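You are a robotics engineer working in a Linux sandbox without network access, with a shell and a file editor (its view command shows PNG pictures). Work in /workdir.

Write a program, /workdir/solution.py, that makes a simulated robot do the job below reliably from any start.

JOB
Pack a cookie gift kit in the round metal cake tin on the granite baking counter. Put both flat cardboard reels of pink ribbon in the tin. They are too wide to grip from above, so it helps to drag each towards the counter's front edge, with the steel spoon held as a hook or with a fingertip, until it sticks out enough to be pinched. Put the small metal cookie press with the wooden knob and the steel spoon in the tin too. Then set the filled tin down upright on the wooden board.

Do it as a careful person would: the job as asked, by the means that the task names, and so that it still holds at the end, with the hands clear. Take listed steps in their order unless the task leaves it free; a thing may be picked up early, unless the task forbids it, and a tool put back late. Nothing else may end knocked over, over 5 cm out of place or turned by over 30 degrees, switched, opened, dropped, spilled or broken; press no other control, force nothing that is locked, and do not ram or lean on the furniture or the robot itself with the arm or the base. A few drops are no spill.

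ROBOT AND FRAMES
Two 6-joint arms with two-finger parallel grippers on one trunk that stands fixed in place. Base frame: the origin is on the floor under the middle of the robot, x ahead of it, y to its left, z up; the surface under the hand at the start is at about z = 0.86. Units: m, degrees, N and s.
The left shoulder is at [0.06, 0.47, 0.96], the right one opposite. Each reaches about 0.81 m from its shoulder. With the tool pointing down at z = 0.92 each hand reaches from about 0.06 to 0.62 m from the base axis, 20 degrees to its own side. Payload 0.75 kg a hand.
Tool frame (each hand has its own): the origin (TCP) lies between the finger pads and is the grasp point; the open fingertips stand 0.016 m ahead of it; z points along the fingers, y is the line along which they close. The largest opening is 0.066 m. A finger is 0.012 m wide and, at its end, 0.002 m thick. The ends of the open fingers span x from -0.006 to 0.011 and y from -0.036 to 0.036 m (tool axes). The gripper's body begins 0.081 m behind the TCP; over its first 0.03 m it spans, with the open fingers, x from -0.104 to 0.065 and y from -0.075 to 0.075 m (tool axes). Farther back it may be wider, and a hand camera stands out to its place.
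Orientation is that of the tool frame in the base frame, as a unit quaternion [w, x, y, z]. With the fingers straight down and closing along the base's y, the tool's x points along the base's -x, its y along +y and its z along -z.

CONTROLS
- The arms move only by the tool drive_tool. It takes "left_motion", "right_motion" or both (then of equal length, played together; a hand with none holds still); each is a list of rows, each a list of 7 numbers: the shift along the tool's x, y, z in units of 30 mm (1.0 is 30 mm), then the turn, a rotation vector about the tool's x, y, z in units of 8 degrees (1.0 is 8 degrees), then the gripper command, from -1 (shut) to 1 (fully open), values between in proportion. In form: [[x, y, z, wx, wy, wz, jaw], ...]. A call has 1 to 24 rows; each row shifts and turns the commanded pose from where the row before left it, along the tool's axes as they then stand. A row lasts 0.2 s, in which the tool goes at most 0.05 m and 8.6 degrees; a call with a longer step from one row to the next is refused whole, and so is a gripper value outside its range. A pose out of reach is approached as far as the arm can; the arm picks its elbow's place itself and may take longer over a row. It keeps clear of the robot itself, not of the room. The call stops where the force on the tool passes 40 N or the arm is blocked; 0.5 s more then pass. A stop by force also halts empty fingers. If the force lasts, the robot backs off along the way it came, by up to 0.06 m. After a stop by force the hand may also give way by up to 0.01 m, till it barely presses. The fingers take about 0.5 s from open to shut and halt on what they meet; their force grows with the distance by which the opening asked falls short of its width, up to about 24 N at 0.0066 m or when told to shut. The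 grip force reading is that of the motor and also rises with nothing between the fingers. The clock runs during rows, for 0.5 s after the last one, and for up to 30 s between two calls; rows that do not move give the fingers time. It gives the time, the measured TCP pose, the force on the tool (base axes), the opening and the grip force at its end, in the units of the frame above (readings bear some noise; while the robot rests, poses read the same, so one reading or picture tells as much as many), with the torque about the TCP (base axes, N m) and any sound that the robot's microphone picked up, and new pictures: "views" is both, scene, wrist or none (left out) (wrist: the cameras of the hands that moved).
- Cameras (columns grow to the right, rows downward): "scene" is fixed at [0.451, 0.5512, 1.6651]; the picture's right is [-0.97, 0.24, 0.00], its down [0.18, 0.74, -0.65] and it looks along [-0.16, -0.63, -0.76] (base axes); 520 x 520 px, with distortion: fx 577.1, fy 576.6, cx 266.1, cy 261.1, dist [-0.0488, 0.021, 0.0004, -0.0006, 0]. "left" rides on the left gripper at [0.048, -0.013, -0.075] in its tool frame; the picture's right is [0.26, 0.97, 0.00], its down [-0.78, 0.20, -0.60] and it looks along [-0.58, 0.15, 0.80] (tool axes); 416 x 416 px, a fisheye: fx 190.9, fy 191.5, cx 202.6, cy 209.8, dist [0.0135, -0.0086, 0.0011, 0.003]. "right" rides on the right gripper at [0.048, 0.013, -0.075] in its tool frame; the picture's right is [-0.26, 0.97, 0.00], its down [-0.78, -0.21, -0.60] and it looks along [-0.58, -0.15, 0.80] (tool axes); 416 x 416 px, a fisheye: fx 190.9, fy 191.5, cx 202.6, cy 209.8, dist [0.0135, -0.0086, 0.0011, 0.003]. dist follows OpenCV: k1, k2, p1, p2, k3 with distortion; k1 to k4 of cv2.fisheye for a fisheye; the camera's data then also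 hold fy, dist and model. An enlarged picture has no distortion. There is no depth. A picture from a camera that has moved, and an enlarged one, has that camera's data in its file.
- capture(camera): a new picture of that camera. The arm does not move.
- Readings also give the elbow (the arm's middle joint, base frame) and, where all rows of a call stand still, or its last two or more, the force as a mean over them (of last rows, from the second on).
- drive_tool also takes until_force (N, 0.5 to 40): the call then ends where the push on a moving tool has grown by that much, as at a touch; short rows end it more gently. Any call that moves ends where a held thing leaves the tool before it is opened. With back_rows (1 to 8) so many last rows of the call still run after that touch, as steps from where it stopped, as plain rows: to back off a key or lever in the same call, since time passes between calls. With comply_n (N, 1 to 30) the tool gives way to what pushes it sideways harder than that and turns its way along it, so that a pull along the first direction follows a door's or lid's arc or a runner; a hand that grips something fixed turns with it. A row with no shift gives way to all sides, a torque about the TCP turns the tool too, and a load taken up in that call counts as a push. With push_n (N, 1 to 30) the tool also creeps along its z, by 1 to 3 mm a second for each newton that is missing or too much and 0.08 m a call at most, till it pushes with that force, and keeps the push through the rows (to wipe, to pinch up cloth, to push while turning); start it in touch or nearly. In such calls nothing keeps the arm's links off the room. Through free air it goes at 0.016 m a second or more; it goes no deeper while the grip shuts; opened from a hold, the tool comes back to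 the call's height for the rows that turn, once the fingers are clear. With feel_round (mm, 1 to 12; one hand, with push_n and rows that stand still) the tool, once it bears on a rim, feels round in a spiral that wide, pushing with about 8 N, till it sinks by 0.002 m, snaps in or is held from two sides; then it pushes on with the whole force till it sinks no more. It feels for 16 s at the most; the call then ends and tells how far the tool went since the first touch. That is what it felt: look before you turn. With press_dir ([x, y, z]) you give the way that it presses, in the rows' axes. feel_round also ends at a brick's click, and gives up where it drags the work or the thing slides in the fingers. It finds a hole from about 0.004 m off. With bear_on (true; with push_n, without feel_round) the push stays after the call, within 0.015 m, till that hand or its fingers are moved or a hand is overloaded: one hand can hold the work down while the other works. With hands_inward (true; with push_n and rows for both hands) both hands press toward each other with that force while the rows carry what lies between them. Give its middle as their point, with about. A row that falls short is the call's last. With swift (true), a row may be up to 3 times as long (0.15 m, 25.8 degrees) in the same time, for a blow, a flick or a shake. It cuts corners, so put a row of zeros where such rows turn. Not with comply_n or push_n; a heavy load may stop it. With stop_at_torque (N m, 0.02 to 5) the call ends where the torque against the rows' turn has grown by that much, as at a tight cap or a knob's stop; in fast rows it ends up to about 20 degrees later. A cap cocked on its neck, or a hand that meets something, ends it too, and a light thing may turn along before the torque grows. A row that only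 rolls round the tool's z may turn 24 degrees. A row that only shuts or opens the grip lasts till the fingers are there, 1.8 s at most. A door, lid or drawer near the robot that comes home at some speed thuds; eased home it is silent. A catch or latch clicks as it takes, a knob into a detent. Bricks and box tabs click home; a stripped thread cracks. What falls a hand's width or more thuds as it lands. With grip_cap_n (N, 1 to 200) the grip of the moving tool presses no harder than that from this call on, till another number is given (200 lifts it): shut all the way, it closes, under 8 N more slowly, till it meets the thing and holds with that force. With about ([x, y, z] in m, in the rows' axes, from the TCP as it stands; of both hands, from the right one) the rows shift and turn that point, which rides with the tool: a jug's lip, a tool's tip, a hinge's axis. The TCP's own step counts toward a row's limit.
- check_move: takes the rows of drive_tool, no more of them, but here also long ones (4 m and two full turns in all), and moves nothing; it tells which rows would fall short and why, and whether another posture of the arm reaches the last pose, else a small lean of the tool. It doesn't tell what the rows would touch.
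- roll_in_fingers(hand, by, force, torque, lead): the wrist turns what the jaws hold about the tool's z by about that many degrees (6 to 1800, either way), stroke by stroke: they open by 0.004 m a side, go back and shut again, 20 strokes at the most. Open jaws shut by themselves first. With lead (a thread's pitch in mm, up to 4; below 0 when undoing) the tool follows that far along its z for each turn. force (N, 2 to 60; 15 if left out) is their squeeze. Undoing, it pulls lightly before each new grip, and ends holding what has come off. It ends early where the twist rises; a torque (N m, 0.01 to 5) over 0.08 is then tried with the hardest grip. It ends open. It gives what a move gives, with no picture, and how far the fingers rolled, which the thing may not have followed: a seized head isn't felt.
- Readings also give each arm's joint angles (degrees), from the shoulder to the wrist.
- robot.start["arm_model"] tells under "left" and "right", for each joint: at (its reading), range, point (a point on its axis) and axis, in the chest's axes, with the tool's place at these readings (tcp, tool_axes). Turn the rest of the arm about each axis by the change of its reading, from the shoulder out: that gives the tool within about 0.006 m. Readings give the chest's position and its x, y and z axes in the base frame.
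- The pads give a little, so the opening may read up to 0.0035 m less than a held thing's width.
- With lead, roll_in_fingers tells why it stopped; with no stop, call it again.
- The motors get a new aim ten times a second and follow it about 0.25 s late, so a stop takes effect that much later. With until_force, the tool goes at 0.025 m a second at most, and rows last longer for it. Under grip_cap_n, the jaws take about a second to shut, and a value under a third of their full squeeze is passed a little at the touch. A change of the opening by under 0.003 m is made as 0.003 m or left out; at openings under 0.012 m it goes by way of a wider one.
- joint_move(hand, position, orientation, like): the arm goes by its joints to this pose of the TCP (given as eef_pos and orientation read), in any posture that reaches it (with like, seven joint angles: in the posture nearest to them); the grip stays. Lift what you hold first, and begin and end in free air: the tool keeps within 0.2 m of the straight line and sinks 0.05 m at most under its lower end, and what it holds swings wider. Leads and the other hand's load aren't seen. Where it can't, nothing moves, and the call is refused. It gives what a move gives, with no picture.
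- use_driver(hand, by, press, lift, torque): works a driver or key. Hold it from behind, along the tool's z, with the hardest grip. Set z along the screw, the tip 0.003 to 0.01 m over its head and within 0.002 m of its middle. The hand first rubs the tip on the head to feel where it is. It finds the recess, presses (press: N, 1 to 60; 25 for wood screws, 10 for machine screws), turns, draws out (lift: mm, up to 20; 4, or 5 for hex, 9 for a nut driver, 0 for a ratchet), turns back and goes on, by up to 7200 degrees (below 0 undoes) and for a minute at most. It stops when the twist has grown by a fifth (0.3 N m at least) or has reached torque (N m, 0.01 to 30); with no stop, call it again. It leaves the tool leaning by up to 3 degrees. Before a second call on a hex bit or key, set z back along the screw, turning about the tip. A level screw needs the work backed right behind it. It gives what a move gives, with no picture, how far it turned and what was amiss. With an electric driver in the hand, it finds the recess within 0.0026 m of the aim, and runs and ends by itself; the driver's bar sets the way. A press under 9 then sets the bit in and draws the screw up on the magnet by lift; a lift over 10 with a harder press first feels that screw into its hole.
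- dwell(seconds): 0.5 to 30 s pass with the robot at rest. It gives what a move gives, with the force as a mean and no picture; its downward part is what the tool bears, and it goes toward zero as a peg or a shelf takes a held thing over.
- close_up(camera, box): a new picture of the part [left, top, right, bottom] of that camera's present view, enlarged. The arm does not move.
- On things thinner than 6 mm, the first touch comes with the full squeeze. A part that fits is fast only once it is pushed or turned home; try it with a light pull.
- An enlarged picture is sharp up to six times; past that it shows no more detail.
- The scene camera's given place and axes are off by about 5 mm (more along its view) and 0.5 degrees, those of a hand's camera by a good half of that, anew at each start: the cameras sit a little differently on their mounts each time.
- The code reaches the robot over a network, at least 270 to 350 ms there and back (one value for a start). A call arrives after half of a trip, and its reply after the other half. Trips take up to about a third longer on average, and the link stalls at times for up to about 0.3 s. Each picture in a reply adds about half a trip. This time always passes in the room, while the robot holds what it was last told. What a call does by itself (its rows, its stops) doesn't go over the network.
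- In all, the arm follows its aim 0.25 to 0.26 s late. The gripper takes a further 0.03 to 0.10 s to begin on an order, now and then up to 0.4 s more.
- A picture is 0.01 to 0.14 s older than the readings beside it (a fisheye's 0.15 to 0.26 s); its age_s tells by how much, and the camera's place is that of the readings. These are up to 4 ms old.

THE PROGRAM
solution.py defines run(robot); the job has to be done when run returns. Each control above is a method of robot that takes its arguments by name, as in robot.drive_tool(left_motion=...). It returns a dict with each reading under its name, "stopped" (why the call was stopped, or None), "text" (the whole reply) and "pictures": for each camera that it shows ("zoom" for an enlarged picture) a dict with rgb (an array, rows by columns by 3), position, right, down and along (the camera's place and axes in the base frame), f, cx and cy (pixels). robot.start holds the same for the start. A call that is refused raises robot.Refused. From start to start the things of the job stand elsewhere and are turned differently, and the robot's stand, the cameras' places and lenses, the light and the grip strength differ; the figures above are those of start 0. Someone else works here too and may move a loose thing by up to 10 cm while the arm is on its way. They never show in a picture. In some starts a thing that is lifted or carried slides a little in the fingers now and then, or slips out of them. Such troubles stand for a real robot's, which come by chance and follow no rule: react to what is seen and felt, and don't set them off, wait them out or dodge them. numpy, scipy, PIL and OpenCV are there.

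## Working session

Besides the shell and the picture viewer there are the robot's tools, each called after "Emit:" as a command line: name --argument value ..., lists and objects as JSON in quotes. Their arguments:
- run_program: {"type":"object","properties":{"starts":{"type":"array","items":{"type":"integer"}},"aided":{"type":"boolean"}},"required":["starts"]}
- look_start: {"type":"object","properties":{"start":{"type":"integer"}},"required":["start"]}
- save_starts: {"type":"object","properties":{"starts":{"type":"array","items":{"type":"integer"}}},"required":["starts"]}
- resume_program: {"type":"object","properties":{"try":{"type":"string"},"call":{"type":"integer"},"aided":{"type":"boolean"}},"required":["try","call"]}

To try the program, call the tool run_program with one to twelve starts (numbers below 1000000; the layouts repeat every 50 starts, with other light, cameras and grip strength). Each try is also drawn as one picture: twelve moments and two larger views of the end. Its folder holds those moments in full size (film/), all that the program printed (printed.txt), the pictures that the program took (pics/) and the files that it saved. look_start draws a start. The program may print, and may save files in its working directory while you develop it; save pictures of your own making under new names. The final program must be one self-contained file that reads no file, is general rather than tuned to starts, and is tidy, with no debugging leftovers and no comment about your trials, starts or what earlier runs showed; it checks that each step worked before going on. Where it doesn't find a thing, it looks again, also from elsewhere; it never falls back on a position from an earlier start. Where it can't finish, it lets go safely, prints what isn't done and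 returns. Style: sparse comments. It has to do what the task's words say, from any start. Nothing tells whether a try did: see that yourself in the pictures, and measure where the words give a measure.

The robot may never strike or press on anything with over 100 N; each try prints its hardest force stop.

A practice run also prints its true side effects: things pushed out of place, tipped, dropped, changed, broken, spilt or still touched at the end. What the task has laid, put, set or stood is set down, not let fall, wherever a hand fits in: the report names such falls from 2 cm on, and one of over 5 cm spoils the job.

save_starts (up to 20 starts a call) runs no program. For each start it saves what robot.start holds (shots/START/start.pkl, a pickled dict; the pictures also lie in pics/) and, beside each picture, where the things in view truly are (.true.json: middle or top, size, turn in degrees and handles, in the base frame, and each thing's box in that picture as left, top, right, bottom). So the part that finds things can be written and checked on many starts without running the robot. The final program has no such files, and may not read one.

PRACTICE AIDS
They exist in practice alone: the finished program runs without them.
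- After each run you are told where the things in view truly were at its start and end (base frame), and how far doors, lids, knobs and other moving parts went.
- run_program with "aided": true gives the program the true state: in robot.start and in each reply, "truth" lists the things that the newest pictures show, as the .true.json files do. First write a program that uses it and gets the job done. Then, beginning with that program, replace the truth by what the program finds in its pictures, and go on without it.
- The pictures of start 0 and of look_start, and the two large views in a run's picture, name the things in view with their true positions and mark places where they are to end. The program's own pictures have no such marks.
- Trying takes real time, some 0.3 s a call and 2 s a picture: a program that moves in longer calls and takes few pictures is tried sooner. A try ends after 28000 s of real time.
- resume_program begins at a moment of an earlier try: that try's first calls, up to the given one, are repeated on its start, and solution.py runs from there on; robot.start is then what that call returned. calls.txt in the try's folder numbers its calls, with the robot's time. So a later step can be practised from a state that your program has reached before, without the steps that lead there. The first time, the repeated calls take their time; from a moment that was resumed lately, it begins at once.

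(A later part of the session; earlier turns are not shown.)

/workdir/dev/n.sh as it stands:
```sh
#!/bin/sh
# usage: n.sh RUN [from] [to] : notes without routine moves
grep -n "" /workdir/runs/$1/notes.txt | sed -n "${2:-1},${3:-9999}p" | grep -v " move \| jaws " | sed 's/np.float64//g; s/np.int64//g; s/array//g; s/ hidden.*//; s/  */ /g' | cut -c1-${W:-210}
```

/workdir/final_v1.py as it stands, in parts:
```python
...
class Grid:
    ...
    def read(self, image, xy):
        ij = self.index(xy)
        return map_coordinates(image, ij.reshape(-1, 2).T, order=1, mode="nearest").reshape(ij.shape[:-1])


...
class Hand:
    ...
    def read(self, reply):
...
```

Emit:
run_program --starts '[40,44]' --aided true

```text
start 40: the program ran to its end; ended at 477 s after 221 calls; force stops 0; side effects: none; picture: runs/023_start40/film.png
truly, at the start (base frame, m): ribbon reel middle [0.378, -0.144, 0.871], turned 92.0 degrees; round cake tin middle [0.53, -0.18, 0.89], turned 90.0 degrees; ribbon reel middle [0.364, -0.269, 0.871], turned 144.0 degrees; star cookie press middle [0.443, -0.03, 0.88], turned 90.0 degrees; table spoon middle [0.323, 0.063, 0.863], turned -99.0 degrees; wooden spice board middle [0.5, 0.11, 0.866], turned -180.0 degrees; dish of apricot glaze middle [0.42, -0.42, 0.873], turned 90.0 degrees; stand mixer bowl middle [0.54, 0.281, 0.954], turned -90.0 degrees; stand mixer whisk middle [0.54, 0.3, 0.947], turned to 0.0 degrees (shut 0.0, open 360.0); stand mixer tilt head middle [0.597, 0.3, 1.15], turned to -0.0 degrees (shut 0.0, open 55.0); baking counter second drawer middle [0.458, -0.31, 0.716], slid to 0.0 (shut 0.0, open 0.38); pastry brush middle [0.42, -0.55, 0.866], turned -180.0 degrees; kitchen scale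 tare button middle [0.654, -0.075, 0.879], slid to -0.0 (shut 0.0, open 0.002)
truly, at the end (base frame, m): ribbon reel middle [0.444, 0.116, 0.886], turned -168.0 degrees; round cake tin middle [0.482, 0.092, 0.902], turned 177.0 degrees; ribbon reel middle [0.513, 0.112, 0.886], turned -98.0 degrees; star cookie press middle [0.47, 0.049, 0.895], turned -61.0 degrees; table spoon middle [0.475, 0.116, 0.917], turned -28.0 degrees; wooden spice board middle [0.5, 0.11, 0.866], turned -180.0 degrees; dish of apricot glaze middle [0.42, -0.42, 0.873], turned 90.0 degrees
truly, parts that move: stand mixer whisk turns from 0 (shut) to 360 (open) degrees: 0 at the start, 0 to 0 on the way, 0 at the end; stand mixer tilt head turns from 0 (shut) to 55 (open) degrees: -0 at the start, -0 to -0 on the way, -0 at the end; baking counter second drawer slides from 0 (shut) to 380 (open) mm: 0 at the start, 0 to 0 on the way, 0 at the end; kitchen scale tare button slides from 0 (shut) to 2 (open) mm: -0 at the start, -0 to -0 on the way, -0 at the end; baking counter first drawer slides from 0 (shut) to 380 (open) mm: 0 at the start, 0 to 0 on the way, 0 at the end; stand mixer speed dial turns from 0 (shut) to 120 (open) degrees: 0 at the start, 0 to 0 on the way, 0 at the end; icing turntable plate turns from 0 (shut) to 360 (open) degrees: 0 at the start, 0 to 0 on the way, 0 at the end
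Done.

start 44: the program ran to its end; ended at 428 s after 205 calls; force stops 0; side effects: none; picture: runs/023_start44/film.png
truly, at the start (base frame, m): ribbon reel middle [0.311, -0.093, 0.871], turned -3.0 degrees; round cake tin middle [0.53, -0.13, 0.89], turned 90.0 degrees; ribbon reel middle [0.383, -0.235, 0.871], turned 81.0 degrees; star cookie press middle [0.496, 0.014, 0.88], turned -44.0 degrees; table spoon middle [0.35, 0.07, 0.863], turned 180.0 degrees; wooden spice board middle [0.5, 0.16, 0.866], turned -180.0 degrees; dish of apricot glaze middle [0.42, -0.37, 0.873], turned 90.0 degrees; stand mixer bowl middle [0.54, 0.33, 0.954], turned -90.0 degrees; stand mixer whisk middle [0.54, 0.35, 0.947], turned to 0.0 degrees (shut 0.0, open 360.0); stand mixer tilt head middle [0.598, 0.35, 1.15], turned to -0.0 degrees (shut 0.0, open 55.0); pastry brush middle [0.42, -0.5, 0.866], turned 180.0 degrees; baking counter second drawer middle [0.458, -0.26, 0.716], slid to 0.0 (shut 0.0, open 0.38); kitchen scale tare button middle [0.654, -0.025, 0.879], slid to -0.0 (shut 0.0, open 0.002); plain layer gateau middle [0.7, -0.33, 0.978], turned 90.0 degrees
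truly, at the end (base frame, m): ribbon reel middle [0.442, 0.167, 0.886], turned 42.0 degrees; round cake tin middle [0.478, 0.147, 0.902], turned 120.0 degrees; ribbon reel middle [0.516, 0.162, 0.886], turned 162.0 degrees; star cookie press middle [0.492, 0.1, 0.895], turned -102.0 degrees; table spoon middle [0.478, 0.118, 0.92], turned 120.0 degrees; wooden spice board middle [0.5, 0.16, 0.866], turned -180.0 degrees; dish of apricot glaze middle [0.42, -0.37, 0.873], turned 90.0 degrees
truly, parts that move: stand mixer whisk turns from 0 (shut) to 360 (open) degrees: 0 at the start, 0 to 0 on the way, 0 at the end; stand mixer tilt head turns from 0 (shut) to 55 (open) degrees: -0 at the start, -0 to -0 on the way, -0 at the end; baking counter second drawer slides from 0 (shut) to 380 (open) mm: 0 at the start, 0 to 0 on the way, 0 at the end; kitchen scale tare button slides from 0 (shut) to 2 (open) mm: -0 at the start, -0 to -0 on the way, -0 at the end; baking counter first drawer slides from 0 (shut) to 380 (open) mm: 0 at the start, 0 to 0 on the way, 0 at the end; stand mixer speed dial turns from 0 (shut) to 120 (open) degrees: 0 at the start, 0 to 0 on the way, 0 at the end; icing turntable plate turns from 0 (shut) to 360 (open) degrees: 0 at the start, 0 to 0 on the way, 0 at the end
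the reel has moved
Done.
```

```bash
cd /workdir && cat > solution.py <<'E'
def run(robot):
    s = robot.start
    for k in ("time", "stopped", "right_eef_pos", "right_force", "right_joint angles", "right_grip_width", "left_eef_pos", "left_force", "left_joint angles", "left_grip_width"):
        print(k, s.get(k))
E
```

```text
(no output)
```

Emit:
resume_program --try "022_start40" --call 117

```text
start 40: the program ran to its end; ended at 257 s after 0 calls; force stops 0; side effects: star mould is still touched; picture: runs/024_start40/film.png
truly, at the start (base frame, m): ribbon reel middle [0.378, -0.144, 0.871], turned 92.0 degrees; round cake tin middle [0.53, -0.18, 0.89], turned 90.0 degrees; ribbon reel middle [0.364, -0.269, 0.871], turned 144.0 degrees; star cookie press middle [0.443, -0.03, 0.88], turned 90.0 degrees; table spoon middle [0.323, 0.063, 0.863], turned -99.0 degrees; wooden spice board middle [0.5, 0.11, 0.866], turned -180.0 degrees; dish of apricot glaze middle [0.42, -0.42, 0.873], turned 90.0 degrees; stand mixer bowl middle [0.54, 0.281, 0.954], turned -90.0 degrees; stand mixer whisk middle [0.54, 0.3, 0.947], turned to 0.0 degrees (shut 0.0, open 360.0); stand mixer tilt head middle [0.597, 0.3, 1.15], turned to -0.0 degrees (shut 0.0, open 55.0); baking counter second drawer middle [0.458, -0.31, 0.716], slid to 0.0 (shut 0.0, open 0.38); pastry brush middle [0.42, -0.55, 0.866], turned -180.0 degrees; kitchen scale tare button middle [0.654, -0.075, 0.879], slid to -0.0 (shut 0.0, open 0.002)
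truly, at the end (base frame, m): ribbon reel middle [0.55, -0.139, 0.874], turned 145.0 degrees; round cake tin middle [0.53, -0.18, 0.89], turned 90.0 degrees; ribbon reel middle [0.556, -0.215, 0.874], turned 167.0 degrees; star cookie press middle [0.383, -0.249, 0.98], turned -149.0 degrees; table spoon middle [0.323, 0.063, 0.863], turned -99.0 degrees; wooden spice board middle [0.5, 0.11, 0.866], turned -180.0 degrees; dish of apricot glaze middle [0.42, -0.42, 0.873], turned 90.0 degrees; baking counter second drawer middle [0.458, -0.31, 0.716], slid to 0.0 (shut 0.0, open 0.38); pastry brush middle [0.42, -0.55, 0.866], turned -180.0 degrees; kitchen scale tare button middle [0.654, -0.075, 0.879], slid to -0.0 (shut 0.0, open 0.002); plain layer gateau middle [0.7, -0.38, 0.978], turned 90.0 degrees; icing turntable plate middle [0.7, -0.38, 0.946], turned to 0.0 degrees (shut 0.0, open 360.0); icing turntable middle [0.7, -0.38, 0.9], turned -90.0 degrees; kitchen scale middle [0.74, -0.02, 0.869], turned -90.0 degrees
truly, parts that move: stand mixer whisk turns from 0 (shut) to 360 (open) degrees: 0 at the start, 0 to 0 on the way, 0 at the end; stand mixer tilt head turns from 0 (shut) to 55 (open) degrees: -0 at the start, -0 to -0 on the way, -0 at the end; baking counter second drawer slides from 0 (shut) to 380 (open) mm: 0 at the start, 0 to 0 on the way, 0 at the end; kitchen scale tare button slides from 0 (shut) to 2 (open) mm: -0 at the start, -0 to -0 on the way, -0 at the end; baking counter first drawer slides from 0 (shut) to 380 (open) mm: 0 at the start, 0 to 0 on the way, 0 at the end; stand mixer speed dial turns from 0 (shut) to 120 (open) degrees: 0 at the start, 0 to 0 on the way, 0 at the end; icing turntable plate turns from 0 (shut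) to 360 (open) degrees: 0 at the start, 0 to 0 on the way, 0 at the end
time 256.9
stopped None
right_eef_pos [0.3836, -0.2515, 0.9916]
right_force [1.1, 0.3, -7.3]
right_joint angles [29.0, 11.2, 0.0, 89.5, 10.0, 85.9, -131.5]
right_grip_width 0.0166
left_eef_pos [0.1047, 0.2805, 1.1239]
left_force [-0.1, -1.0, 0.0]
left_joint angles [77.8, -29.5, 0.0, 105.4, -1.1, 104.2, 76.0]
left_grip_width 0.066
```

Emit:
resume_program --try "022_start40" --call 211

```text
start 40: the program ran to its end; ended at 448 s after 0 calls; force stops 1, the hardest at 40 N; side effects: none; picture: runs/025_start40/film.png
truly, at the start (base frame, m): ribbon reel middle [0.378, -0.144, 0.871], turned 92.0 degrees; round cake tin middle [0.53, -0.18, 0.89], turned 90.0 degrees; ribbon reel middle [0.364, -0.269, 0.871], turned 144.0 degrees; star cookie press middle [0.443, -0.03, 0.88], turned 90.0 degrees; table spoon middle [0.323, 0.063, 0.863], turned -99.0 degrees; wooden spice board middle [0.5, 0.11, 0.866], turned -180.0 degrees; dish of apricot glaze middle [0.42, -0.42, 0.873], turned 90.0 degrees; stand mixer bowl middle [0.54, 0.281, 0.954], turned -90.0 degrees; stand mixer whisk middle [0.54, 0.3, 0.947], turned to 0.0 degrees (shut 0.0, open 360.0); stand mixer tilt head middle [0.597, 0.3, 1.15], turned to -0.0 degrees (shut 0.0, open 55.0); baking counter second drawer middle [0.458, -0.31, 0.716], slid to 0.0 (shut 0.0, open 0.38); pastry brush middle [0.42, -0.55, 0.866], turned -180.0 degrees; kitchen scale tare button middle [0.654, -0.075, 0.879], slid to -0.0 (shut 0.0, open 0.002)
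truly, at the end (base frame, m): ribbon reel middle [0.468, 0.126, 0.886], turned -164.0 degrees; round cake tin middle [0.488, 0.087, 0.902], turned 141.0 degrees; ribbon reel middle [0.531, 0.081, 0.886], turned -144.0 degrees; star cookie press middle [0.457, 0.053, 0.895], turned -98.0 degrees; table spoon middle [0.454, 0.085, 0.922], turned 0.0 degrees; wooden spice board middle [0.5, 0.11, 0.866], turned -180.0 degrees; dish of apricot glaze middle [0.42, -0.42, 0.873], turned 90.0 degrees
truly, parts that move: stand mixer whisk turns from 0 (shut) to 360 (open) degrees: 0 at the start, 0 to 0 on the way, 0 at the end; stand mixer tilt head turns from 0 (shut) to 55 (open) degrees: -0 at the start, -0 to -0 on the way, -0 at the end; baking counter second drawer slides from 0 (shut) to 380 (open) mm: 0 at the start, 0 to 0 on the way, 0 at the end; kitchen scale tare button slides from 0 (shut) to 2 (open) mm: -0 at the start, -0 to -0 on the way, -0 at the end; icing turntable plate turns from 0 (shut) to 360 (open) degrees: 0 at the start, 0 to 0 on the way, 0 at the end; baking counter first drawer slides from 0 (shut) to 380 (open) mm: 0 at the start, 0 to 0 on the way, 0 at the end; stand mixer speed dial turns from 0 (shut) to 120 (open) degrees: 0 at the start, 0 to 0 on the way, 0 at the end
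time 447.4
stopped None
right_eef_pos [0.1004, -0.2795, 1.1228]
right_force [0.1, -0.9, 1.0]
right_joint angles [76.7, -30.3, 0.0, 106.1, 1.4, 103.1, 74.1]
right_grip_width 0.066
left_eef_pos [0.1089, 0.2781, 1.1241]
left_force [3.3, -10.7, 7.2]
left_joint angles [78.2, -29.0, 0.0, 105.0, -2.5, 104.0, 75.9]
left_grip_width 0.066
```

```bash
cd /workdir && ls runs/022_start40/pics | tr '\n' ' '; echo; W=170 sh dev/n.sh 023_start40 | head -120
```

```text
000_left.json 000_left.png 000_right.json 000_right.png 000_scene.json 000_scene.png 001_zoom.json 001_zoom.png 002_zoom.json 002_zoom.png 006_zoom.json 006_zoom.png 007_zoom.json 007_zoom.png 009_left.json 009_left.png 012_left.json 012_left.png 015_left.json 015_left.png 019_right.json 019_right.png 021_right.json 021_right.png 024_right.json 024_right.png 027_right.json 027_right.png 034_right.json 034_right.png 040_right.json 040_right.png 043_right.json 043_right.png 051_right.json 051_right.png 054_right.json 054_right.png 065_right.json 065_right.png 068_right.json 068_right.png 075_right.json 075_right.png 080_right.json 080_right.png 083_right.json 083_right.png 094_right.json 094_right.png 096_right.json 096_right.png 105_right.json 105_right.png 108_right.json 108_right.png 122_right.json 122_right.png 124_right.json 124_right.png 135_right.json 135_right.png 137_right.json 137_right.png 149_right.json 149_right.png 162_right.json 162_right.png 165_right.json 165_right.png 167_right.json 167_right.png 177_right.json 177_right.png 187_right.json 187_right.png 190_right.json 190_right.png 202_right.json 202_right.png 205_right.json 205_right.png 207_right.json 207_right.png 218_right.json 218_right.png 221_left.json 221_left.png 223_left.json 223_left.png 226_left.json 226_left.png 235_left.json 235_left.png 238_left.json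 238_left.png 245_left.json 245_left.png 247_left.json 247_left.png 
1:right camera [ 49. 13.9 -78.9] 1.0345187
2:left camera [ 45.6 -11.5 -68.1] 1.0389363
6:left look 0 106 pos [0.2945 0.1492 1.0816] surprise [-4.8 -2.1 1.3] [-1.7 -0.5 1.8]
8:left look 1 105 pos [0.4181 0.0594 1.0564] surprise [-1.4 -1. -1.6] [-0.3 -0. -0.1]
10:left look 2 138 pos [0.3311 0.0693 1.0798] surprise [1. 0.4 1.5] [ 0.2 0.2 -0.1]
13:right look 3 117 pos [ 0.357 -0.3019 1.0829] surprise [-5. 1.5 0.5] [-1.4 -1.1 -2.3]
15:right look 4 162 pos [ 0.471 -0.1817 1.0577] surprise [-0.1 -1.5 -1.8] [-0.1 0. 0. ]
17:right look 5 132 pos [ 0.3384 -0.0813 1.076 ] surprise [-1.1 0.3 -1.9] [-0. -0.2 0.1]
18:edge (np.float32(1.6639988), poly1d([0.006, 0.267]))
19:survey [0.006 0.267] [('tin', ([ 0.524 , -0.1822]), 0.17, 0), ('board', ([0.495 , 0.1055]), 1.53, 0), ('press', ([ 0.4341, -0.0309]), (0.19), 0), ('spoon', ([0.3208, 0
20:right camera [ 49. 13.9 -78.8] 1.1150106
21:left camera [ 45.5 -11.5 -68. ] 1.0896468
22:===== both reels in the tin
23:slide [[0.3591, -0.2696], [0.2774, -0.2696]] -57.7
25:right look 7 210 pos [ 0.3715 -0.2686 0.9592] surprise [-0.4 -1.4 1.6] [ 0.2 0.1 -0.3]
26: seen tin [ 0.525 -0.1817] 0 0.06 gone 1.0
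27: seen reel [ 0.3587 -0.2698] 0 0.55 gone 0.4
28: seen reel [ 0.3734 -0.1455] 0 0.27 gone 0.7
32:right look 8 203 pos [ 0.3709 -0.2719 0.8991] surprise [-0.2 -1. 0.2] [ 0. -0.1 -0.2]
33: seen reel [ 0.3587 -0.2695] 0 0.53 gone 0.2
34: seen reel [ 0.3731 -0.1462] 0 0.3 gone 0.8
38:right look 9 141 pos [ 0.2917 -0.2719 0.96 ] surprise [-0.1 0.7 -1.1] [-0.2 0.1 0.2]
39: seen tin [ 0.5243 -0.1821] 0 0.02 gone 0.2
40: seen reel [ 0.2808 -0.2689] 0 0.5 gone 1.7
41:===== both reels in the tin
42:slide [[0.2808, -0.2689], [0.2774, -0.2689]] 20.6
43:lay ((0), 22.2775721514677, 10) 13.6
45:right look 10 144 pos [ 0.2109 -0.2708 0.9447] surprise [ 0.6 -3.2 -1.5] [-0.8 0. -0.5]
46: seen reel [ 0.2794 -0.2693] 0 0.21 gone 1.4
47: seen reel [ 0.3696 -0.1486] 0 0.04 gone 4.3
53:right look 11 194 pos [ 0.3129 -0.266 0.9291] surprise [ 1. -0.2 -0.1] [-0.2 -0.2 0.1]
54:held [ 0.1 0. 37.8]
55:lay ((0), 22.2775721514677, 10) 13.6
57:right look 12 97 pos [ 0.5278 -0.1728 1.0061] surprise [-0.8 2.6 1.2] [-0.3 0.2 0.1]
58: seen tin [ 0.5248 -0.1816] 0 0.14 gone 0.9
59:held [ 1.1 0. 35. ]
69:right look 13 109 pos [ 0.4865 -0.1729 1.0197] surprise [ 0.5 -1.3 1. ] [0.5 0.3 0.1]
70: seen board [0.499 0.0971] -1 1.43 gone 9.3
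71: seen tin [ 0.5244 -0.1825] 0 0.52 gone 1.0
72: seen reel [ 0.5376 -0.1795] 0 0.35 gone 4.2
73: seen press [ 0.4368 -0.0329] 0 0.1 gone 3.4
74:===== both reels in the tin
75:slide [[0.3731, -0.1462], [0.2781, -0.1462]] -71.0
77:right look 14 152 pos [ 0.3868 -0.1457 0.9584] surprise [ 0.1 -0.2 -1.4] [ 0.1 -0.2 -0.1]
78: seen tin [ 0.5242 -0.1818] 0 0.07 gone 0.7
79: seen reel [ 0.3731 -0.1448] 0 0.59 gone 1.4
80: seen reel [ 0.5373 -0.1776] 0 0.15 gone 2.0
86:right look 15 180 pos [ 0.3883 -0.1457 0.8986] surprise [ 0.4 -0.5 -0.1] [ 0. 0.1 -0.1]
87: seen reel [ 0.373 -0.1449] 0 0.57 gone 0.1
88: seen press [ 0.4338 -0.0374] 0 0.12 gone 6.6
92:right look 16 120 pos [ 0.3007 -0.1449 0.9615] surprise [-0.8 0.6 -0.3] [-0. -0.1 0.1]
93: seen tin [ 0.5244 -0.1822] 0 0.03 gone 0.4
94: seen reel [ 0.2829 -0.1453] 0 0.54 gone 2.2
95: seen reel [ 0.5365 -0.1774] 0 0.07 gone 2.4
96: seen spoon [0.3209 0.0617] -99 0.36 gone 1.0
97:===== both reels in the tin
98:slide [[0.2829, -0.1453], [0.2781, -0.1454]] 19.2
100:right RESYNC [-0.10145774 -1.81628306 2.6578262 -0.58706827 -1.49872997 -0.28973841]
101:right look 17 108 pos [ 0.5389 -0.1798 0.9603] surprise [ 0.4 -1.2 0.8] [0.2 0.1 0.2]
102: seen board [0.503 0.097] 0 1.27 gone 4.0
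103: seen tin [ 0.5254 -0.1826] 0 0.38 gone 1.0
104: seen reel [ 0.5395 -0.179 ] 0 0.61 gone 1.9
113:right look 18 136 pos [ 0.5486 -0.2177 0.9694] surprise [0.3 0.2 0.3] [ 0. -0. -0.]
114: seen board [0.503 0.097] 0 1.36 gone 0.0
115: seen tin [ 0.5256 -0.1828] 0 0.19 gone 0.4
116: seen reel [ 0.5222 -0.2072] 0 0.39 gone 30.1
118:right look 19 115 pos [ 0.5238 -0.2046 0.9644] surprise [0.2 0.6 0.2] [-0.2 0. -0. ]
119: seen tin [ 0.5252 -0.1826] 0 0.38 gone 0.2
120: seen reel [ 0.5217 -0.2061] 0 0.5 gone 1.2
128:right look 20 118 pos [ 0.5458 -0.221 0.9553] surprise [-0. 0.2 0.2] [-0. 0.1 0.1]
129: seen tin [ 0.525 -0.1826] 0 0.28 gone 0.2
130: seen reel [ 0.5468 -0.2209] 0 0.54 gone 2.0
131:lay ((42), 9.523571472270444, 10) 1.5
133:right look 21 117 pos [ 0.2079 -0.144 0.9445] surprise [-1.8 -2.2 -3.3] [ 0. -0.3 -0.3]
134: seen reel [ 0.2812 -0.146 ] 0 0.2 gone 1.8
141:right look 22 237 pos [ 0.3162 -0.1441 0.9317] surprise [1. 0.8 0.6] [-0.3 0.1 -0.2]
142:held [ 0.1 0. 39.9]
143:lay ((42), 9.523571472270444, 10) 1.5
145:right look 23 110 pos [ 0.5254 -0.1373 1.0204] surprise [-0.2 2.5 1.9] [-0.2 0.1 0.2]
146: seen tin [ 0.5246 -0.1822] 0 0.11 gone 0.5
147: seen reel [ 0.5453 -0.2198] 0 0.31 gone 1.9
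148:held [ 0.6 0. 37.4]
160:right look 24 105 pos [ 0.481 -0.1372 1.0195] surprise [-0.3 -1.2 0.6] [0.3 0. 0.1]
161: seen board [0.499 0.098] 0 1.38 gone 4.1
162: seen tin [ 0.5244 -0.183 ] 0 0.3 gone 0.7
163: seen reel [ 0.5448 -0.2203] 0 0.28 gone 2.1
164: seen reel [ 0.5343 -0.1472] 0 0.26 gone 4.2
165: seen press [ 0.4366 -0.0335] 0 0.16 gone 4.9
166:===== the press in the tin
168:right look 25 111 pos [ 0.5332 -0.1479 0.9645] surprise [ 0.5 -0.7 -0.6] [ 0.1 -0.1 -0. ]
169: seen tin [ 0.5249 -0.1826] 0 0.11 gone 0.7
170: seen reel [ 0.5468 -0.2201] 0 0.27 gone 0.9
171: seen reel [ 0.5347 -0.1459] 0 0.37 gone 1.4
180:right look 26 110 pos [ 0.5554 -0.1489 0.9692] surprise [-0.2 -0.2 -0.2] [-0.1 0.1 0.1]
181: seen tin [ 0.5247 -0.1827] 0 0.09 gone 0.5
182: seen reel [ 0.5467 -0.2204] 0 0.26 gone 0.6
183: seen reel [ 0.552 -0.1476] 0 0.39 gone 2.9
184:press down right 10 8.6 ((([ 0.48104346, -0.17535948]), (0.008580000000000039)), 157.21188983963432) 10.6
185:press right 10
187:right look 27 155 pos [ 0.427 -0.0384 0.9537] surprise [-0.7 -0.6 -0.7] [ 0.1 -0.1 -0.3]
188: seen tin [ 0.5234 -0.1828] 0 0.04 gone 1.0
189: seen reel [ 0.545 -0.2195] 0 0.1 gone 2.3
190: seen press [ 0.4345 -0.0329] 0 0.44 gone 2.2
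191: seen spoon [0.3218 0.0615] -102 1.04 gone 1.3
199:right look 28 181 pos [ 0.4363 -0.0324 0.9308] surprise [-0. 0. -0.3] [-0. 0.1 0.3]
200:press down right 10 8.6 ((([ 0.48104346, -0.17535948]), (0.008580000000000039)), 157.21188983963432) 10.6
202:right look 29 150 pos [ 0.4811 -0.174 0.9845] surprise [ 1.7 -0.3 0.5] [ 0.3 0.1 -0. ]
203: seen tin [ 0.5243 -0.1827] 0 0.17 gone 0.3
204: seen reel [ 0.5467 -0.2207] 0 0.47 gone 0.3
205: seen reel [ 0.553 -0.1483] 0 0.34 gone 1.2
216:right look 30 119 pos [ 0.4655 -0.2054 1.0124] surprise [-0. 1.1 1.5] [-0. -0.4 0.1]
217: seen tin [ 0.5258 -0.1821] 0 0.36 gone 1.7
218: seen reel [ 0.552 -0.1473] 0 0.25 gone 1.4
219: seen reel [ 0.5452 -0.2185] 0 0.18 gone 2.6
220: seen press [ 0.4822 -0.1752] 0 0.4 gone 1.1
221:===== the spoon in the tin
222:spoon down right (0, -12, 180) 14.0 17.0 [-0.49 -0.84 -0.23]
223:spoon right (0, -12, 180) 22
225:right look 31 192 pos [0.3154 0.044 0.9528] surprise [-2.5 -1.2 -2.1] [-0.6 0.2 -0.2]
226: seen spoon [0.32 0.0608] -99 1.22 gone 1.9
```

Emit:
resume_program --try "022_start40" --call 175

```text
start 40: the program ran to its end; ended at 371 s after 0 calls; force stops 0; side effects: spoon is still touched; picture: runs/026_start40/film.png
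truly, at the start (base frame, m): ribbon reel middle [0.378, -0.144, 0.871], turned 92.0 degrees; round cake tin middle [0.53, -0.18, 0.89], turned 90.0 degrees; ribbon reel middle [0.364, -0.269, 0.871], turned 144.0 degrees; star cookie press middle [0.443, -0.03, 0.88], turned 90.0 degrees; table spoon middle [0.323, 0.063, 0.863], turned -99.0 degrees; wooden spice board middle [0.5, 0.11, 0.866], turned -180.0 degrees; dish of apricot glaze middle [0.42, -0.42, 0.873], turned 90.0 degrees; stand mixer bowl middle [0.54, 0.281, 0.954], turned -90.0 degrees; stand mixer whisk middle [0.54, 0.3, 0.947], turned to 0.0 degrees (shut 0.0, open 360.0); stand mixer tilt head middle [0.597, 0.3, 1.15], turned to -0.0 degrees (shut 0.0, open 55.0); baking counter second drawer middle [0.458, -0.31, 0.716], slid to 0.0 (shut 0.0, open 0.38); pastry brush middle [0.42, -0.55, 0.866], turned -180.0 degrees; kitchen scale tare button middle [0.654, -0.075, 0.879], slid to -0.0 (shut 0.0, open 0.002)
truly, at the end (base frame, m): ribbon reel middle [0.44, -0.051, 0.874], turned 143.0 degrees; round cake tin middle [0.421, -0.087, 0.89], turned 90.0 degrees; ribbon reel middle [0.447, -0.123, 0.874], turned 167.0 degrees; star cookie press middle [0.375, -0.084, 0.883], turned -149.0 degrees; table spoon middle [0.398, -0.063, 0.928], turned -50.0 degrees; wooden spice board middle [0.5, 0.11, 0.866], turned -180.0 degrees; kitchen scale tare button middle [0.654, -0.075, 0.879], slid to -0.0 (shut 0.0, open 0.002); baking counter second drawer middle [0.458, -0.31, 0.716], slid to 0.0 (shut 0.0, open 0.38); kitchen scale middle [0.74, -0.02, 0.869], turned -90.0 degrees; dish of apricot glaze middle [0.42, -0.42, 0.873], turned 90.0 degrees; baking counter first drawer middle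 [0.458, 0.23, 0.716], slid to 0.0 (shut 0.0, open 0.38); stand mixer bowl middle [0.54, 0.281, 0.954], turned -90.0 degrees; stand mixer whisk middle [0.54, 0.3, 0.947], turned to 0.0 degrees (shut 0.0, open 360.0); stand mixer speed dial middle [0.69, 0.244, 1.01], turned to 0.0 degrees (shut 0.0, open 120.0); stand mixer middle [0.587, 0.3, 0.977], turned -90.0 degrees; icing turntable plate middle [0.7, -0.38, 0.946], turned to 0.0 degrees (shut 0.0, open 360.0)
truly, parts that move: stand mixer whisk turns from 0 (shut) to 360 (open) degrees: 0 at the start, 0 to 0 on the way, 0 at the end; stand mixer tilt head turns from 0 (shut) to 55 (open) degrees: -0 at the start, -0 to -0 on the way, -0 at the end; baking counter second drawer slides from 0 (shut) to 380 (open) mm: 0 at the start, 0 to 0 on the way, 0 at the end; kitchen scale tare button slides from 0 (shut) to 2 (open) mm: -0 at the start, -0 to -0 on the way, -0 at the end; icing turntable plate turns from 0 (shut) to 360 (open) degrees: 0 at the start, 0 to 0 on the way, 0 at the end; baking counter first drawer slides from 0 (shut) to 380 (open) mm: 0 at the start, 0 to 0 on the way, 0 at the end; stand mixer speed dial turns from 0 (shut) to 120 (open) degrees: 0 at the start, 0 to 0 on the way, 0 at the end
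time 370.3
stopped None
right_eef_pos [0.3991, -0.0645, 0.9464]
right_force [2.2, 0.6, -6.1]
right_joint angles [40.4, 36.5, 0.0, 61.2, 26.6, 83.8, -95.1]
right_grip_width 0.0067
left_eef_pos [0.1047, 0.2806, 1.1239]
left_force [-0.1, -1.0, 0.0]
left_joint angles [77.8, -29.5, 0.0, 105.4, -1.1, 104.2, 76.1]
left_grip_width 0.066
```

Emit:
resume_program --try "022_start40" --call 194

```text
start 40: the program ran to its end; ended at 412 s after 0 calls; force stops 1, the hardest at 40 N; side effects: cake tin is still touched; ribbon does not stay where it was left; cake tin does not stay where it was left; spoon does not stay where it was left; picture: runs/027_start40/film.png
truly, at the start (base frame, m): ribbon reel middle [0.378, -0.144, 0.871], turned 92.0 degrees; round cake tin middle [0.53, -0.18, 0.89], turned 90.0 degrees; ribbon reel middle [0.364, -0.269, 0.871], turned 144.0 degrees; star cookie press middle [0.443, -0.03, 0.88], turned 90.0 degrees; table spoon middle [0.323, 0.063, 0.863], turned -99.0 degrees; wooden spice board middle [0.5, 0.11, 0.866], turned -180.0 degrees; dish of apricot glaze middle [0.42, -0.42, 0.873], turned 90.0 degrees; stand mixer bowl middle [0.54, 0.281, 0.954], turned -90.0 degrees; stand mixer whisk middle [0.54, 0.3, 0.947], turned to 0.0 degrees (shut 0.0, open 360.0); stand mixer tilt head middle [0.597, 0.3, 1.15], turned to -0.0 degrees (shut 0.0, open 55.0); baking counter second drawer middle [0.458, -0.31, 0.716], slid to 0.0 (shut 0.0, open 0.38); pastry brush middle [0.42, -0.55, 0.866], turned -180.0 degrees; kitchen scale tare button middle [0.654, -0.075, 0.879], slid to -0.0 (shut 0.0, open 0.002)
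truly, at the end (base frame, m): ribbon reel middle [0.432, -0.036, 0.883], turned 150.0 degrees; round cake tin middle [0.418, -0.078, 0.899], turned 95.0 degrees; ribbon reel middle [0.443, -0.112, 0.881], turned 170.0 degrees; star cookie press middle [0.372, -0.079, 0.894], turned -144.0 degrees; table spoon middle [0.394, -0.056, 0.92], turned -46.0 degrees; wooden spice board middle [0.5, 0.11, 0.866], turned -180.0 degrees; kitchen scale tare button middle [0.654, -0.075, 0.879], slid to -0.0 (shut 0.0, open 0.002); baking counter second drawer middle [0.458, -0.31, 0.716], slid to 0.0 (shut 0.0, open 0.38); dish of apricot glaze middle [0.42, -0.42, 0.873], turned 90.0 degrees; baking counter first drawer middle [0.458, 0.23, 0.716], slid to 0.0 (shut 0.0, open 0.38); kitchen scale middle [0.74, -0.02, 0.869], turned -90.0 degrees; stand mixer bowl middle [0.54, 0.281, 0.954], turned -90.0 degrees; stand mixer whisk middle [0.54, 0.3, 0.947], turned to 0.0 degrees (shut 0.0, open 360.0)
truly, parts that move: stand mixer whisk turns from 0 (shut) to 360 (open) degrees: 0 at the start, 0 to 0 on the way, 0 at the end; stand mixer tilt head turns from 0 (shut) to 55 (open) degrees: -0 at the start, -0 to -0 on the way, -0 at the end; baking counter second drawer slides from 0 (shut) to 380 (open) mm: 0 at the start, 0 to 0 on the way, 0 at the end; kitchen scale tare button slides from 0 (shut) to 2 (open) mm: -0 at the start, -0 to -0 on the way, -0 at the end; baking counter first drawer slides from 0 (shut) to 380 (open) mm: 0 at the start, 0 to 0 on the way, 0 at the end; stand mixer speed dial turns from 0 (shut) to 120 (open) degrees: 0 at the start, 0 to 0 on the way, 0 at the end; icing turntable plate turns from 0 (shut) to 360 (open) degrees: 0 at the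 start, 0 to 0 on the way, 0 at the end
time 411.9
stopped stopped in row 4 (left hand): the force on the tool passed its limit at 40 N (the readings are from after the stop); the commanded pose is now the measured one
right_eef_pos [0.1002, -0.2794, 1.1231]
right_force [-0.8, -0.2, 2.0]
right_joint angles [76.9, -30.3, 0.0, 106.1, 1.3, 103.1, 74.1]
right_grip_width 0.066
left_eef_pos [0.3356, -0.0672, 0.9146]
left_force [-17.0, 28.8, -8.5]
left_joint angles [61.2, 48.6, 0.0, 42.1, 4.9, 78.0, -44.7]
left_grip_width 0.001
```

```bash
cd /workdir && cp final_v1.py solution.py && cat > dev/carryf.py <<'E'
import glob,re,numpy as np
for f in sorted(glob.glob('runs/0[12][0-9]_start*/notes.txt')):
    n=int(f[5:8])
    if n<16: continue
    L=open(f).read().split('\n')
    for i,l in enumerate(L):
        if l.startswith('carry'):
            out=[];held=False
            for m in L[i:i+120]:
                if ' jaws 0 ' in m: held=True; pos=re.search(r'pos \[(.*?)\]',m).group(1); continue
                if held and ' jaws ' in m: break
                if held and ' move ' in m:
                    F=np.array(re.search(r'F \[(.*?)\]',m).group(1).split(),float); out.append(round(np.linalg.norm(F)))
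            if out:
                p=np.array(pos.split(),float); s=np.array([0.06,0.47 if 'left' in l else -0.47])
                print(f[5:-10], l.split()[1], 'reach %.3f'%np.linalg.norm(p[:2]-s), out)
E
python3 dev/carryf.py | sort -k4 | awk '{printf "%s\n",$0}' | tail -60
```

```text
021_start50 right reach 0.466 [21, 21, 17, 4, 17]
018_start32 right reach 0.469 [22, 13, 15, 19, 4, 19]
019_start37 left reach 0.469 [23, 10, 20, 6, 2, 20]
017_start22 right reach 0.477 [25, 21, 28, 28, 29]
021_start60 left reach 0.478 [20, 12, 19, 15]
019_start33 left reach 0.478 [24, 20, 21, 5, 19, 17]
016_start17 right reach 0.479 [22, 20, 19, 16, 2, 16]
018_start32 left reach 0.483 [21, 13, 20, 16, 4, 16]
017_start25 right reach 0.484 [22, 15, 21, 21, 21]
023_start44 right reach 0.488 [23, 11, 20, 8, 20]
020_start1 right reach 0.488 [23, 18, 17, 5, 17]
019_start39 left reach 0.490 [23, 11, 16, 17, 21, 21]
021_start57 left reach 0.490 [23, 12, 20, 22, 18]
019_start36 right reach 0.491 [23, 22, 16, 18, 5, 16]
017_start27 right reach 0.492 [23, 21, 19, 4, 19, 19]
017_start23 left reach 0.493 [25, 17, 19, 13, 16, 18]
019_start33 right reach 0.494 [13, 12, 32, 7, 29]
021_start55 right reach 0.494 [23, 11, 20, 19, 5, 17]
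018_start30 left reach 0.494 [23, 23, 20, 18, 16]
019_start35 right reach 0.496 [22, 11, 20, 15, 4, 17]
021_start52 right reach 0.496 [24, 24, 21, 14, 21]
020_start2 right reach 0.497 [23, 18, 22, 5, 16, 18]
018_start31 left reach 0.499 [25, 25, 21, 19, 19, 19]
016_start16 right reach 0.500 [22, 10, 19, 14, 16, 16]
016_start14 left reach 0.500 [27, 13, 22, 17, 18, 19]
021_start54 left reach 0.505 [23, 12, 20, 17, 18, 16]
019_start38 left reach 0.508 [25, 26, 22, 8, 21]
017_start20 left reach 0.508 [28, 14, 24, 20, 22, 20]
020_start11 left reach 0.517 [27, 23, 23, 9, 19]
018_start29 left reach 0.518 [26, 25, 20, 18, 18, 16]
020_start3 left reach 0.519 [28, 28, 18, 7, 20, 29]
017_start21 left reach 0.521 [24, 13, 21, 18, 17, 18]
017_start25 left reach 0.522 [28, 11, 18, 4, 16, 17]
017_start27 left reach 0.523 [27, 27, 22, 5, 18, 20]
016_start18 left reach 0.527 [25, 21, 21, 18, 18, 16]
016_start16 left reach 0.528 [28, 25, 18, 15, 17, 17]
017_start26 right reach 0.529 [26, 10, 18, 4, 15, 15]
021_start56 right reach 0.529 [26, 11, 23, 2, 12, 16]
021_start55 left reach 0.534 [29, 12, 25, 22, 22, 21]
021_start62 left reach 0.536 [30, 12, 24, 8, 16, 21]
020_start1 left reach 0.537 [30, 13, 21, 19, 5, 33]
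021_start52 left reach 0.538 [28, 13, 18, 16]
023_start44 left reach 0.539 [25, 13, 22, 8, 20, 20]
021_start65 left reach 0.539 [30, 10, 9, 15, 25, 32]
021_start58 left reach 0.540 [26, 26, 24, 22, 12, 23]
020_start9 left reach 0.540 [30, 13, 21, 20, 16, 20]
016_start19 left reach 0.541 [30, 12, 23, 2, 1, 22]
021_start50 left reach 0.542 [30, 30, 23, 21, 5, 20]
016_start17 left reach 0.544 [31, 11, 27, 23, 14, 23]
017_start22 left reach 0.547 [23, 31, 19, 3, 17]
018_start28 left reach 0.549 [25, 24, 19, 4, 23]
023_start40 left reach 0.551 [32, 24, 30, 18, 29, 29]
021_start56 left reach 0.554 [31, 30, 20, 18, 18, 18]
017_start24 left reach 0.561 [29, 29, 17, 17, 17]
018_start24 left reach 0.562 [29, 12, 19, 15, 17, 14]
017_start26 left reach 0.563 [33, 33, 24, 5, 18, 17]
020_start0 left reach 0.564 [35, 14, 27, 6, 2, 18]
016_start13 left reach 0.565 [32, 11, 19, 6, 16, 17]
019_start34 left reach 0.573 [36, 13, 22, 7, 20, 19]
020_start2 left reach 0.575 [12, 13, 23, 5, 18, 10]
```

```bash
cd /workdir && cat src/30_job.py; cat dev/ed.py
```

```text
# ---------------------------------------------------------------- what is where

def spoon_outline():
    """Points of the spoon's underside; its x axis runs from its middle to its bowl."""
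    bowl = AROUND[::30] * [BOWL_L / 2, BOWL_W / 2, 0] + [(SPOON_L - BOWL_L) / 2, 0, -0.002]
    return np.vstack([bowl, np.linspace([-SPOON_L / 2, 0, 0], [SPOON_L / 2 - BOWL_L, 0, 0], 14)])


class Scene:
    """What the cameras have shown of the counter."""
    PARK = np.array([0.10, 0.27, 1.12])
    # Places to look from: x, y, z and lean. The left hand takes those with y > 0.
    ROUND = [(0.30, 0.15, 1.08, 0), (0.42, 0.06, 1.06, 18), (0.33, 0.07, 1.08, 0),
             (0.36, -0.30, 1.08, 0), (0.47, -0.18, 1.06, 12), (0.34, -0.08, 1.08, 0)]
    WIDER = [(0.27, 0.27, 1.03, 0), (0.40, 0.14, 1.02, 10), (0.52, 0.03, 1.02, 35), (0.27, 0.03, 1.01, 0),
             (0.42, -0.04, 1.02, 12), (0.55, -0.12, 1.04, 28), (0.45, -0.33, 1.04, 0), (0.28, -0.20, 1.01, 0)]

    def __init__(self, robot):
        self.robot = robot
        self.counter = Counter()
        self.hands = self.right, self.left = [Hand(robot, name, self.counter) for name in ("right", "left")]
        self.edge = self.clutter = self.tin = self.board = self.press = self.spoon = self.view = None
        self.reels, self.leaps = [], []
        self.spoon_taken = False

    def things(self):
        return [thing for thing in (self.tin, self.board, self.press, self.spoon, *self.reels) if thing]

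    def complete(self):
        return len(self.things()) == 6

    def name_of(self, thing):
        return next((name for name in ("tin", "board", "press", "spoon") if getattr(self, name) is thing), "reel")

    def in_tin(self, xy):
        return self.tin is not None and apart(xy, self.tin.xy) < TIN_R

    def contents(self):
        return [thing for thing in (*self.reels, self.press, self.spoon) if thing and self.in_tin(thing.xy)]

    def on_board(self, xy, inset=0.0):
        if self.board is None:
            return False
        along, across = np.abs(at(xy - self.board.xy, 0) @ turn(UP, self.board.yaw))[:2]
        return bool(along < BOARD_L / 2 - inset and across < BOARD_W / 2 - inset)

    def ground(self, xy):
        return TOP + BOARD_H * self.on_board(xy)

    def level(self, xy):
        """The height of the counter, the board or the tin's floor at a place."""
        return self.ground(self.tin.xy) + TIN_FLOOR if self.in_tin(xy) else self.ground(xy)

    def tin_foot(self):
        return at(self.tin.xy, self.ground(self.tin.xy))

    def support(self, xy):
        return self.level(xy) + REEL_H * any(apart(xy, reel.xy) < REEL_R for reel in self.reels)

    def shift_tin(self, xy, turned=0.0):
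        for thing in self.contents():
            thing.xy = xy + turn(UP, turned)[:2, :2] @ (thing.xy - self.tin.xy)
            thing.yaw, thing.sure = thing.yaw + turned, 0
        self.tin.xy = np.array(xy)

    def prisms(self, *without):
        prisms = [prism(reel.xy, self.level(reel.xy) + REEL_H, REEL_R) for reel in self.reels if reel not in without]
        if self.tin and self.tin not in without:
            prisms.append(prism(self.tin.xy, self.ground(self.tin.xy) + TIN_H, TIN_R, hollow=True))
        if self.board and self.board not in without:
            prisms.append(prism(self.board.xy, TOP + BOARD_H, 0, (BOARD_L / 2, BOARD_W / 2), self.board.yaw))
        if self.press and self.press not in without:
            xy, base = self.press.xy, self.support(self.press.xy)
            prisms += [prism(xy, base + STAR_H, PRESS_R), prism(xy, base + PRESS_H, KNOB_R)]
        if self.spoon and self.spoon not in without:
            xy, yaw = self.spoon.xy, self.spoon.yaw
            for s, radius in ((0.065, BOWL_W / 2), (0.02, 0.006), (-0.015, 0.006), (-0.05, 0.006), (-0.08, 0.006)):
                top = self.level(xy) + 0.008 + self.in_tin(xy) * (0.044 - 0.25 * s)
                prisms.append(prism(xy + s * heading(yaw)[:2], top, radius, (0.012, 0), yaw))
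        return prisms

    def obstacles(self, *without, counter=True):
        prisms = self.prisms(*without) + [prism((-0.1, 0), 0.81, 0, (0.27, 0.62))]
        if counter:
            yaw = -np.degrees(np.arctan(self.edge[1]))
            prisms.append(prism(at((self.edge(0), 0), 0) + 0.5 * heading(yaw), TOP, 0, (0.5, 2), yaw))
        return Obstacles(prisms, self.clutter)

    def move(self, hand, p, R, *without):
        if self.clutter:
            hand.travel(self.obstacles(*without), p, R)
        else:
            hand.follow([(p, R)], 0.04)

    def park(self, hand):
        place = self.PARK * [1, hand.side, 1]
        if distance(hand.pose()[0], place) > 0.04:
            self.move(hand, place, DOWN)

    def go(self, hand, p, R, *without):
        self.park(self.left if hand is self.right else self.right)
        self.move(hand, p, R, *without)

    def map_counter(self):
        scene = View(self.robot.start["pictures"]["scene"])
        self.counter.add(scene, 0.3)
        for hands in ((), self.hands):
            for hand in hands:
                self.park(hand)
            for y in (-0.22, 0.12):
                middle = np.array([0.41, y, TOP])
                half = min(0.27 * scene.f[0] / distance(middle, scene.p), scene.size / 2)
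                u, v = np.clip(scene.pixels(middle), half, scene.size - half)
                box = [int(u - half), int(v - half), int(u + half), int(v + half)]
                self.counter.add(View(self.robot.close_up(camera="scene", box=box)["pictures"]["zoom"]))

    def look_from(self, stops):
        views = []
        for x, y, z, lean in stops:
            hand = self.left if y > 0 else self.right
            pose = np.array([x, y, z]), tool_frame(-25 * hand.side * (lean > 0), lean)
            if self.clutter and hand.gap(self.obstacles(), *pose) < 0.01:
                continue
            self.go(hand, *pose)
            view = hand.look()
            if not self.clutter:
                hand.open_views.append(view)
            if view.located:
                views.append(view)
                if not self.clutter:
                    self.counter.add(view)
        return views

    def plausible(self, sightings):
        """Without the reflections in the tin's wall, and the faint look-alikes in the board's grain."""
        return [t for t in sightings if not 0.066 < apart(t.xy, self.tin.xy) < 0.108
                and (t.sure > 0.33 or self.in_tin(t.xy) or not self.on_board(t.xy, -0.025))]

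    def take_stock(self, views):
        """Find everything anew. Only what was put in the tin, and the board under it, may stay hidden."""
        def sightings(least, find, *more):
            return sorted((t for view in views for t in find(view, *more) if t.sure > least), key=lambda t: -t.sure)

        def likeliest(found, packed, count, spacing):
            def rank(t):
                return (t.sure if t in found else 0) + 0.2 * any(apart(t.xy, other.xy) < 0.025 for other in packed)

            kept = []
            for thing in sorted(found + packed, key=rank, reverse=True):
                if all(apart(thing.xy, other.xy) > spacing for other in kept):
                    kept.append(thing)
            return kept[:count]

        board = next(iter(sightings(1.25, find_board)), None)
        self.board = board or self.board
        tin = next(iter(sightings(0.035, find_tin, self.ground)), None)
        if tin is None:
            return False
        if self.tin:
            self.shift_tin(tin.xy)
        self.tin, packed = tin, self.contents()
        if board is None:
            shows = [board_shows(view, self.board, self.tin_foot()) for view in views] if self.board else [False]
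            if True not in shows and False in shows:
                boards = sightings(0.2, find_board, self.tin_foot())
                self.board = next((b for b in boards if apart(b.xy, tin.xy) < BOARD_L or b.sure > 0.75), None)
        reels = self.plausible(sightings(0.1, find_reels, self.level))
        self.reels = likeliest(reels, [reel for reel in self.reels if reel in packed], 2, 0.04)
        presses = self.plausible(sightings(0.09, find_press, self.support))
        self.press = next(iter(likeliest(presses, [self.press] * (self.press in packed), 1, 0.04)), None)
        inside = sightings(0, find_spoon_in_tin, self.tin_foot()) if self.spoon_taken else []
        inside += [self.spoon] * (self.spoon in packed)
        outside = sightings(0.6 if inside else 0.35, find_spoon, self.edge, self.tin_foot(), self.press)
        self.spoon = next(iter([t for t in outside if t.sure > 0.5 or t.xy[0] < 0.55] + inside), None)
        note("survey", self.edge.c, [(self.name_of(t), t.xy.round(4), round(t.sure, 2), round(t.yaw)) for t in self.things()])  #DEV
        return self.complete()

    def survey(self):
        """Look over the whole counter with both hands, and from more places if anything is missing."""
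        if not self.clutter:
            self.map_counter()
        views = []
        for stops in (self.ROUND, self.WIDER):
            views += self.look_from(stops)
            self.edge = self.edge or find_edge(views)
            complete = self.edge and self.take_stock(views)
            if self.edge and self.tin and not self.clutter:
                self.clutter = Clutter(views, self.edge, Obstacles(self.prisms() + [prism(self.tin.xy, TOP, TIN_R)]))
                LOG.append(dict(tag="clutter", height=self.clutter.height))  #DEV
                for hand in self.hands:
                    hand.calibrate()
            if complete:
                return
        if not self.clutter:
            raise Trouble("the tin or the counter's edge is not to be seen")

    def observe(self, hand):
        """Look, and bring up to date what is in view. Returns the things that were seen."""
        view = self.view = hand.look()
        seen, packed = [], self.contents()

        def update(things, sightings, clearly):
            pairs = itertools.product(filter(None, things), sightings)
            for thing, sighting in sorted(pairs, key=lambda pair: apart(pair[0].xy, pair[1].xy)):
                gone = apart(thing.xy, sighting.xy)
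                doubtful = sighting.sure < max(0.3, 1.5 * thing.sure) or hand.load is not None
                leeway = 0.03 if thing in packed and doubtful else 0.125
                # Nothing is moved to the same place twice: that would be a look-alike.
                if sighting.sure < clearly or any(apart(sighting.xy, xy) < 0.015 for xy in self.leaps):
                    leeway = 0.012 if sighting.sure < clearly else 0.025
                if thing in seen or sighting not in sightings or gone > leeway:
                    continue
                if gone > 0.025:
                    self.leaps.append(sighting.xy)
                sightings.remove(sighting)
                seen.append(thing)
                if sighting.sure > 0.6 * thing.sure or (gone > 0.007 and sighting.sure > clearly):
                    if thing is self.tin and gone > 0.004:
                        self.shift_tin(sighting.xy)
                    thing.xy, thing.yaw, thing.sure = sighting.xy, sighting.yaw, sighting.sure
                note("  seen", self.name_of(thing), sighting.xy.round(4), round(sighting.yaw), round(sighting.sure, 2), "gone", mm(gone))  #DEV

        update([self.board], [board for board in find_board(view) if board.sure > 1.25], 0)
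        update([self.tin], find_tin(view, self.ground, self.tin), 0.06)
        update(self.reels, self.plausible(find_reels(view, self.level)), 0.12)
        update([self.press], self.plausible(find_press(view, self.support)), 0.15)
        if self.spoon and not self.in_tin(self.spoon.xy):
            spoons = find_spoon(view, self.edge, self.tin_foot(), self.press)
            update([self.spoon], [spoon for spoon in spoons if spoon.sure > 0.3], 0.55)
        return seen

    def look_down_on(self, hand, thing, height):
        obstacles, now = self.obstacles(), hand.pose()[1]

        def pose(R):
            aside = height * (-UP - unit(R @ [-0.08, 0, 1])) * [1, 1, 0]
            return at(thing.xy, TOP + height) + aside - R @ hand.cam_p, R

        def cost(angles):
            R = tool_frame(*angles)
            return angles[1] + 0.1 * degrees_between(now, R) + 25 * (not hand.at_ease(*pose(R), 28))

        options = sorted(itertools.product(range(-60, 61, 30), range(0, 41, 10), (0, -90, 90)), key=cost)
        poses = [pose(tool_frame(*angles)) for angles in options]
        view = choose(poses, lambda pose: hand.gap(obstacles, *pose, load=hand.load), 0.02, 0.005)
        if view is None:
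            return []
        self.go(hand, *view)
        return self.observe(hand)

    def find_again(self, hand, thing):
        for height in (0.23, 0.30):
            seen = self.look_down_on(hand, thing, height)
            if thing in seen:
                return seen
        raise Trouble("the %s is not to be seen" % self.name_of(thing))

    def confirm(self, hand, thing, within=0.008):
        """Look from where the hand stands, and go on only if all lies where it was expected."""
        before, yaw = [(other, other.xy) for other in self.things()], thing.yaw
        here = hand.pose()
        seen = self.observe(hand)
        if thing is self.tin:
            seen += [thing for other, xy in before if other in seen and self.in_tin(xy) and apart(xy, other.xy) < 0.005]
        elsewhere = thing not in seen
        if elsewhere:
            self.find_again(hand, thing)
        for other, xy in before:
            if apart(xy, other.xy) > (within if other is thing else 0.025):
                raise Moved("the %s has moved" % self.name_of(other))
        if thing is self.spoon and abs(wrap(thing.yaw - yaw)) > 8:
            raise Moved("the spoon has turned")
        if elsewhere:
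            self.go(hand, *here)
            self.view = hand.look()
def sub(p,a,b,n=1):
    p='/workdir/src/'+p; s=open(p).read(); assert a in s,(p,a); open(p,'w').write(s.replace(a,b) if n==0 else s.replace(a,b,n))
def cut(p,a,b,new):
    p='/workdir/src/'+p; s=open(p).read(); i=s.index(a); j=s.index(b,i) if b else len(s); open(p,'w').write(s[:i]+new+s[j:])
H,V,F,RM,A,HD,S,J='00_head.py 10_view.py 15_find.py 17_room.py 20_arm.py 25_hand.py 30_job.py 40_steps.py'.split()
```

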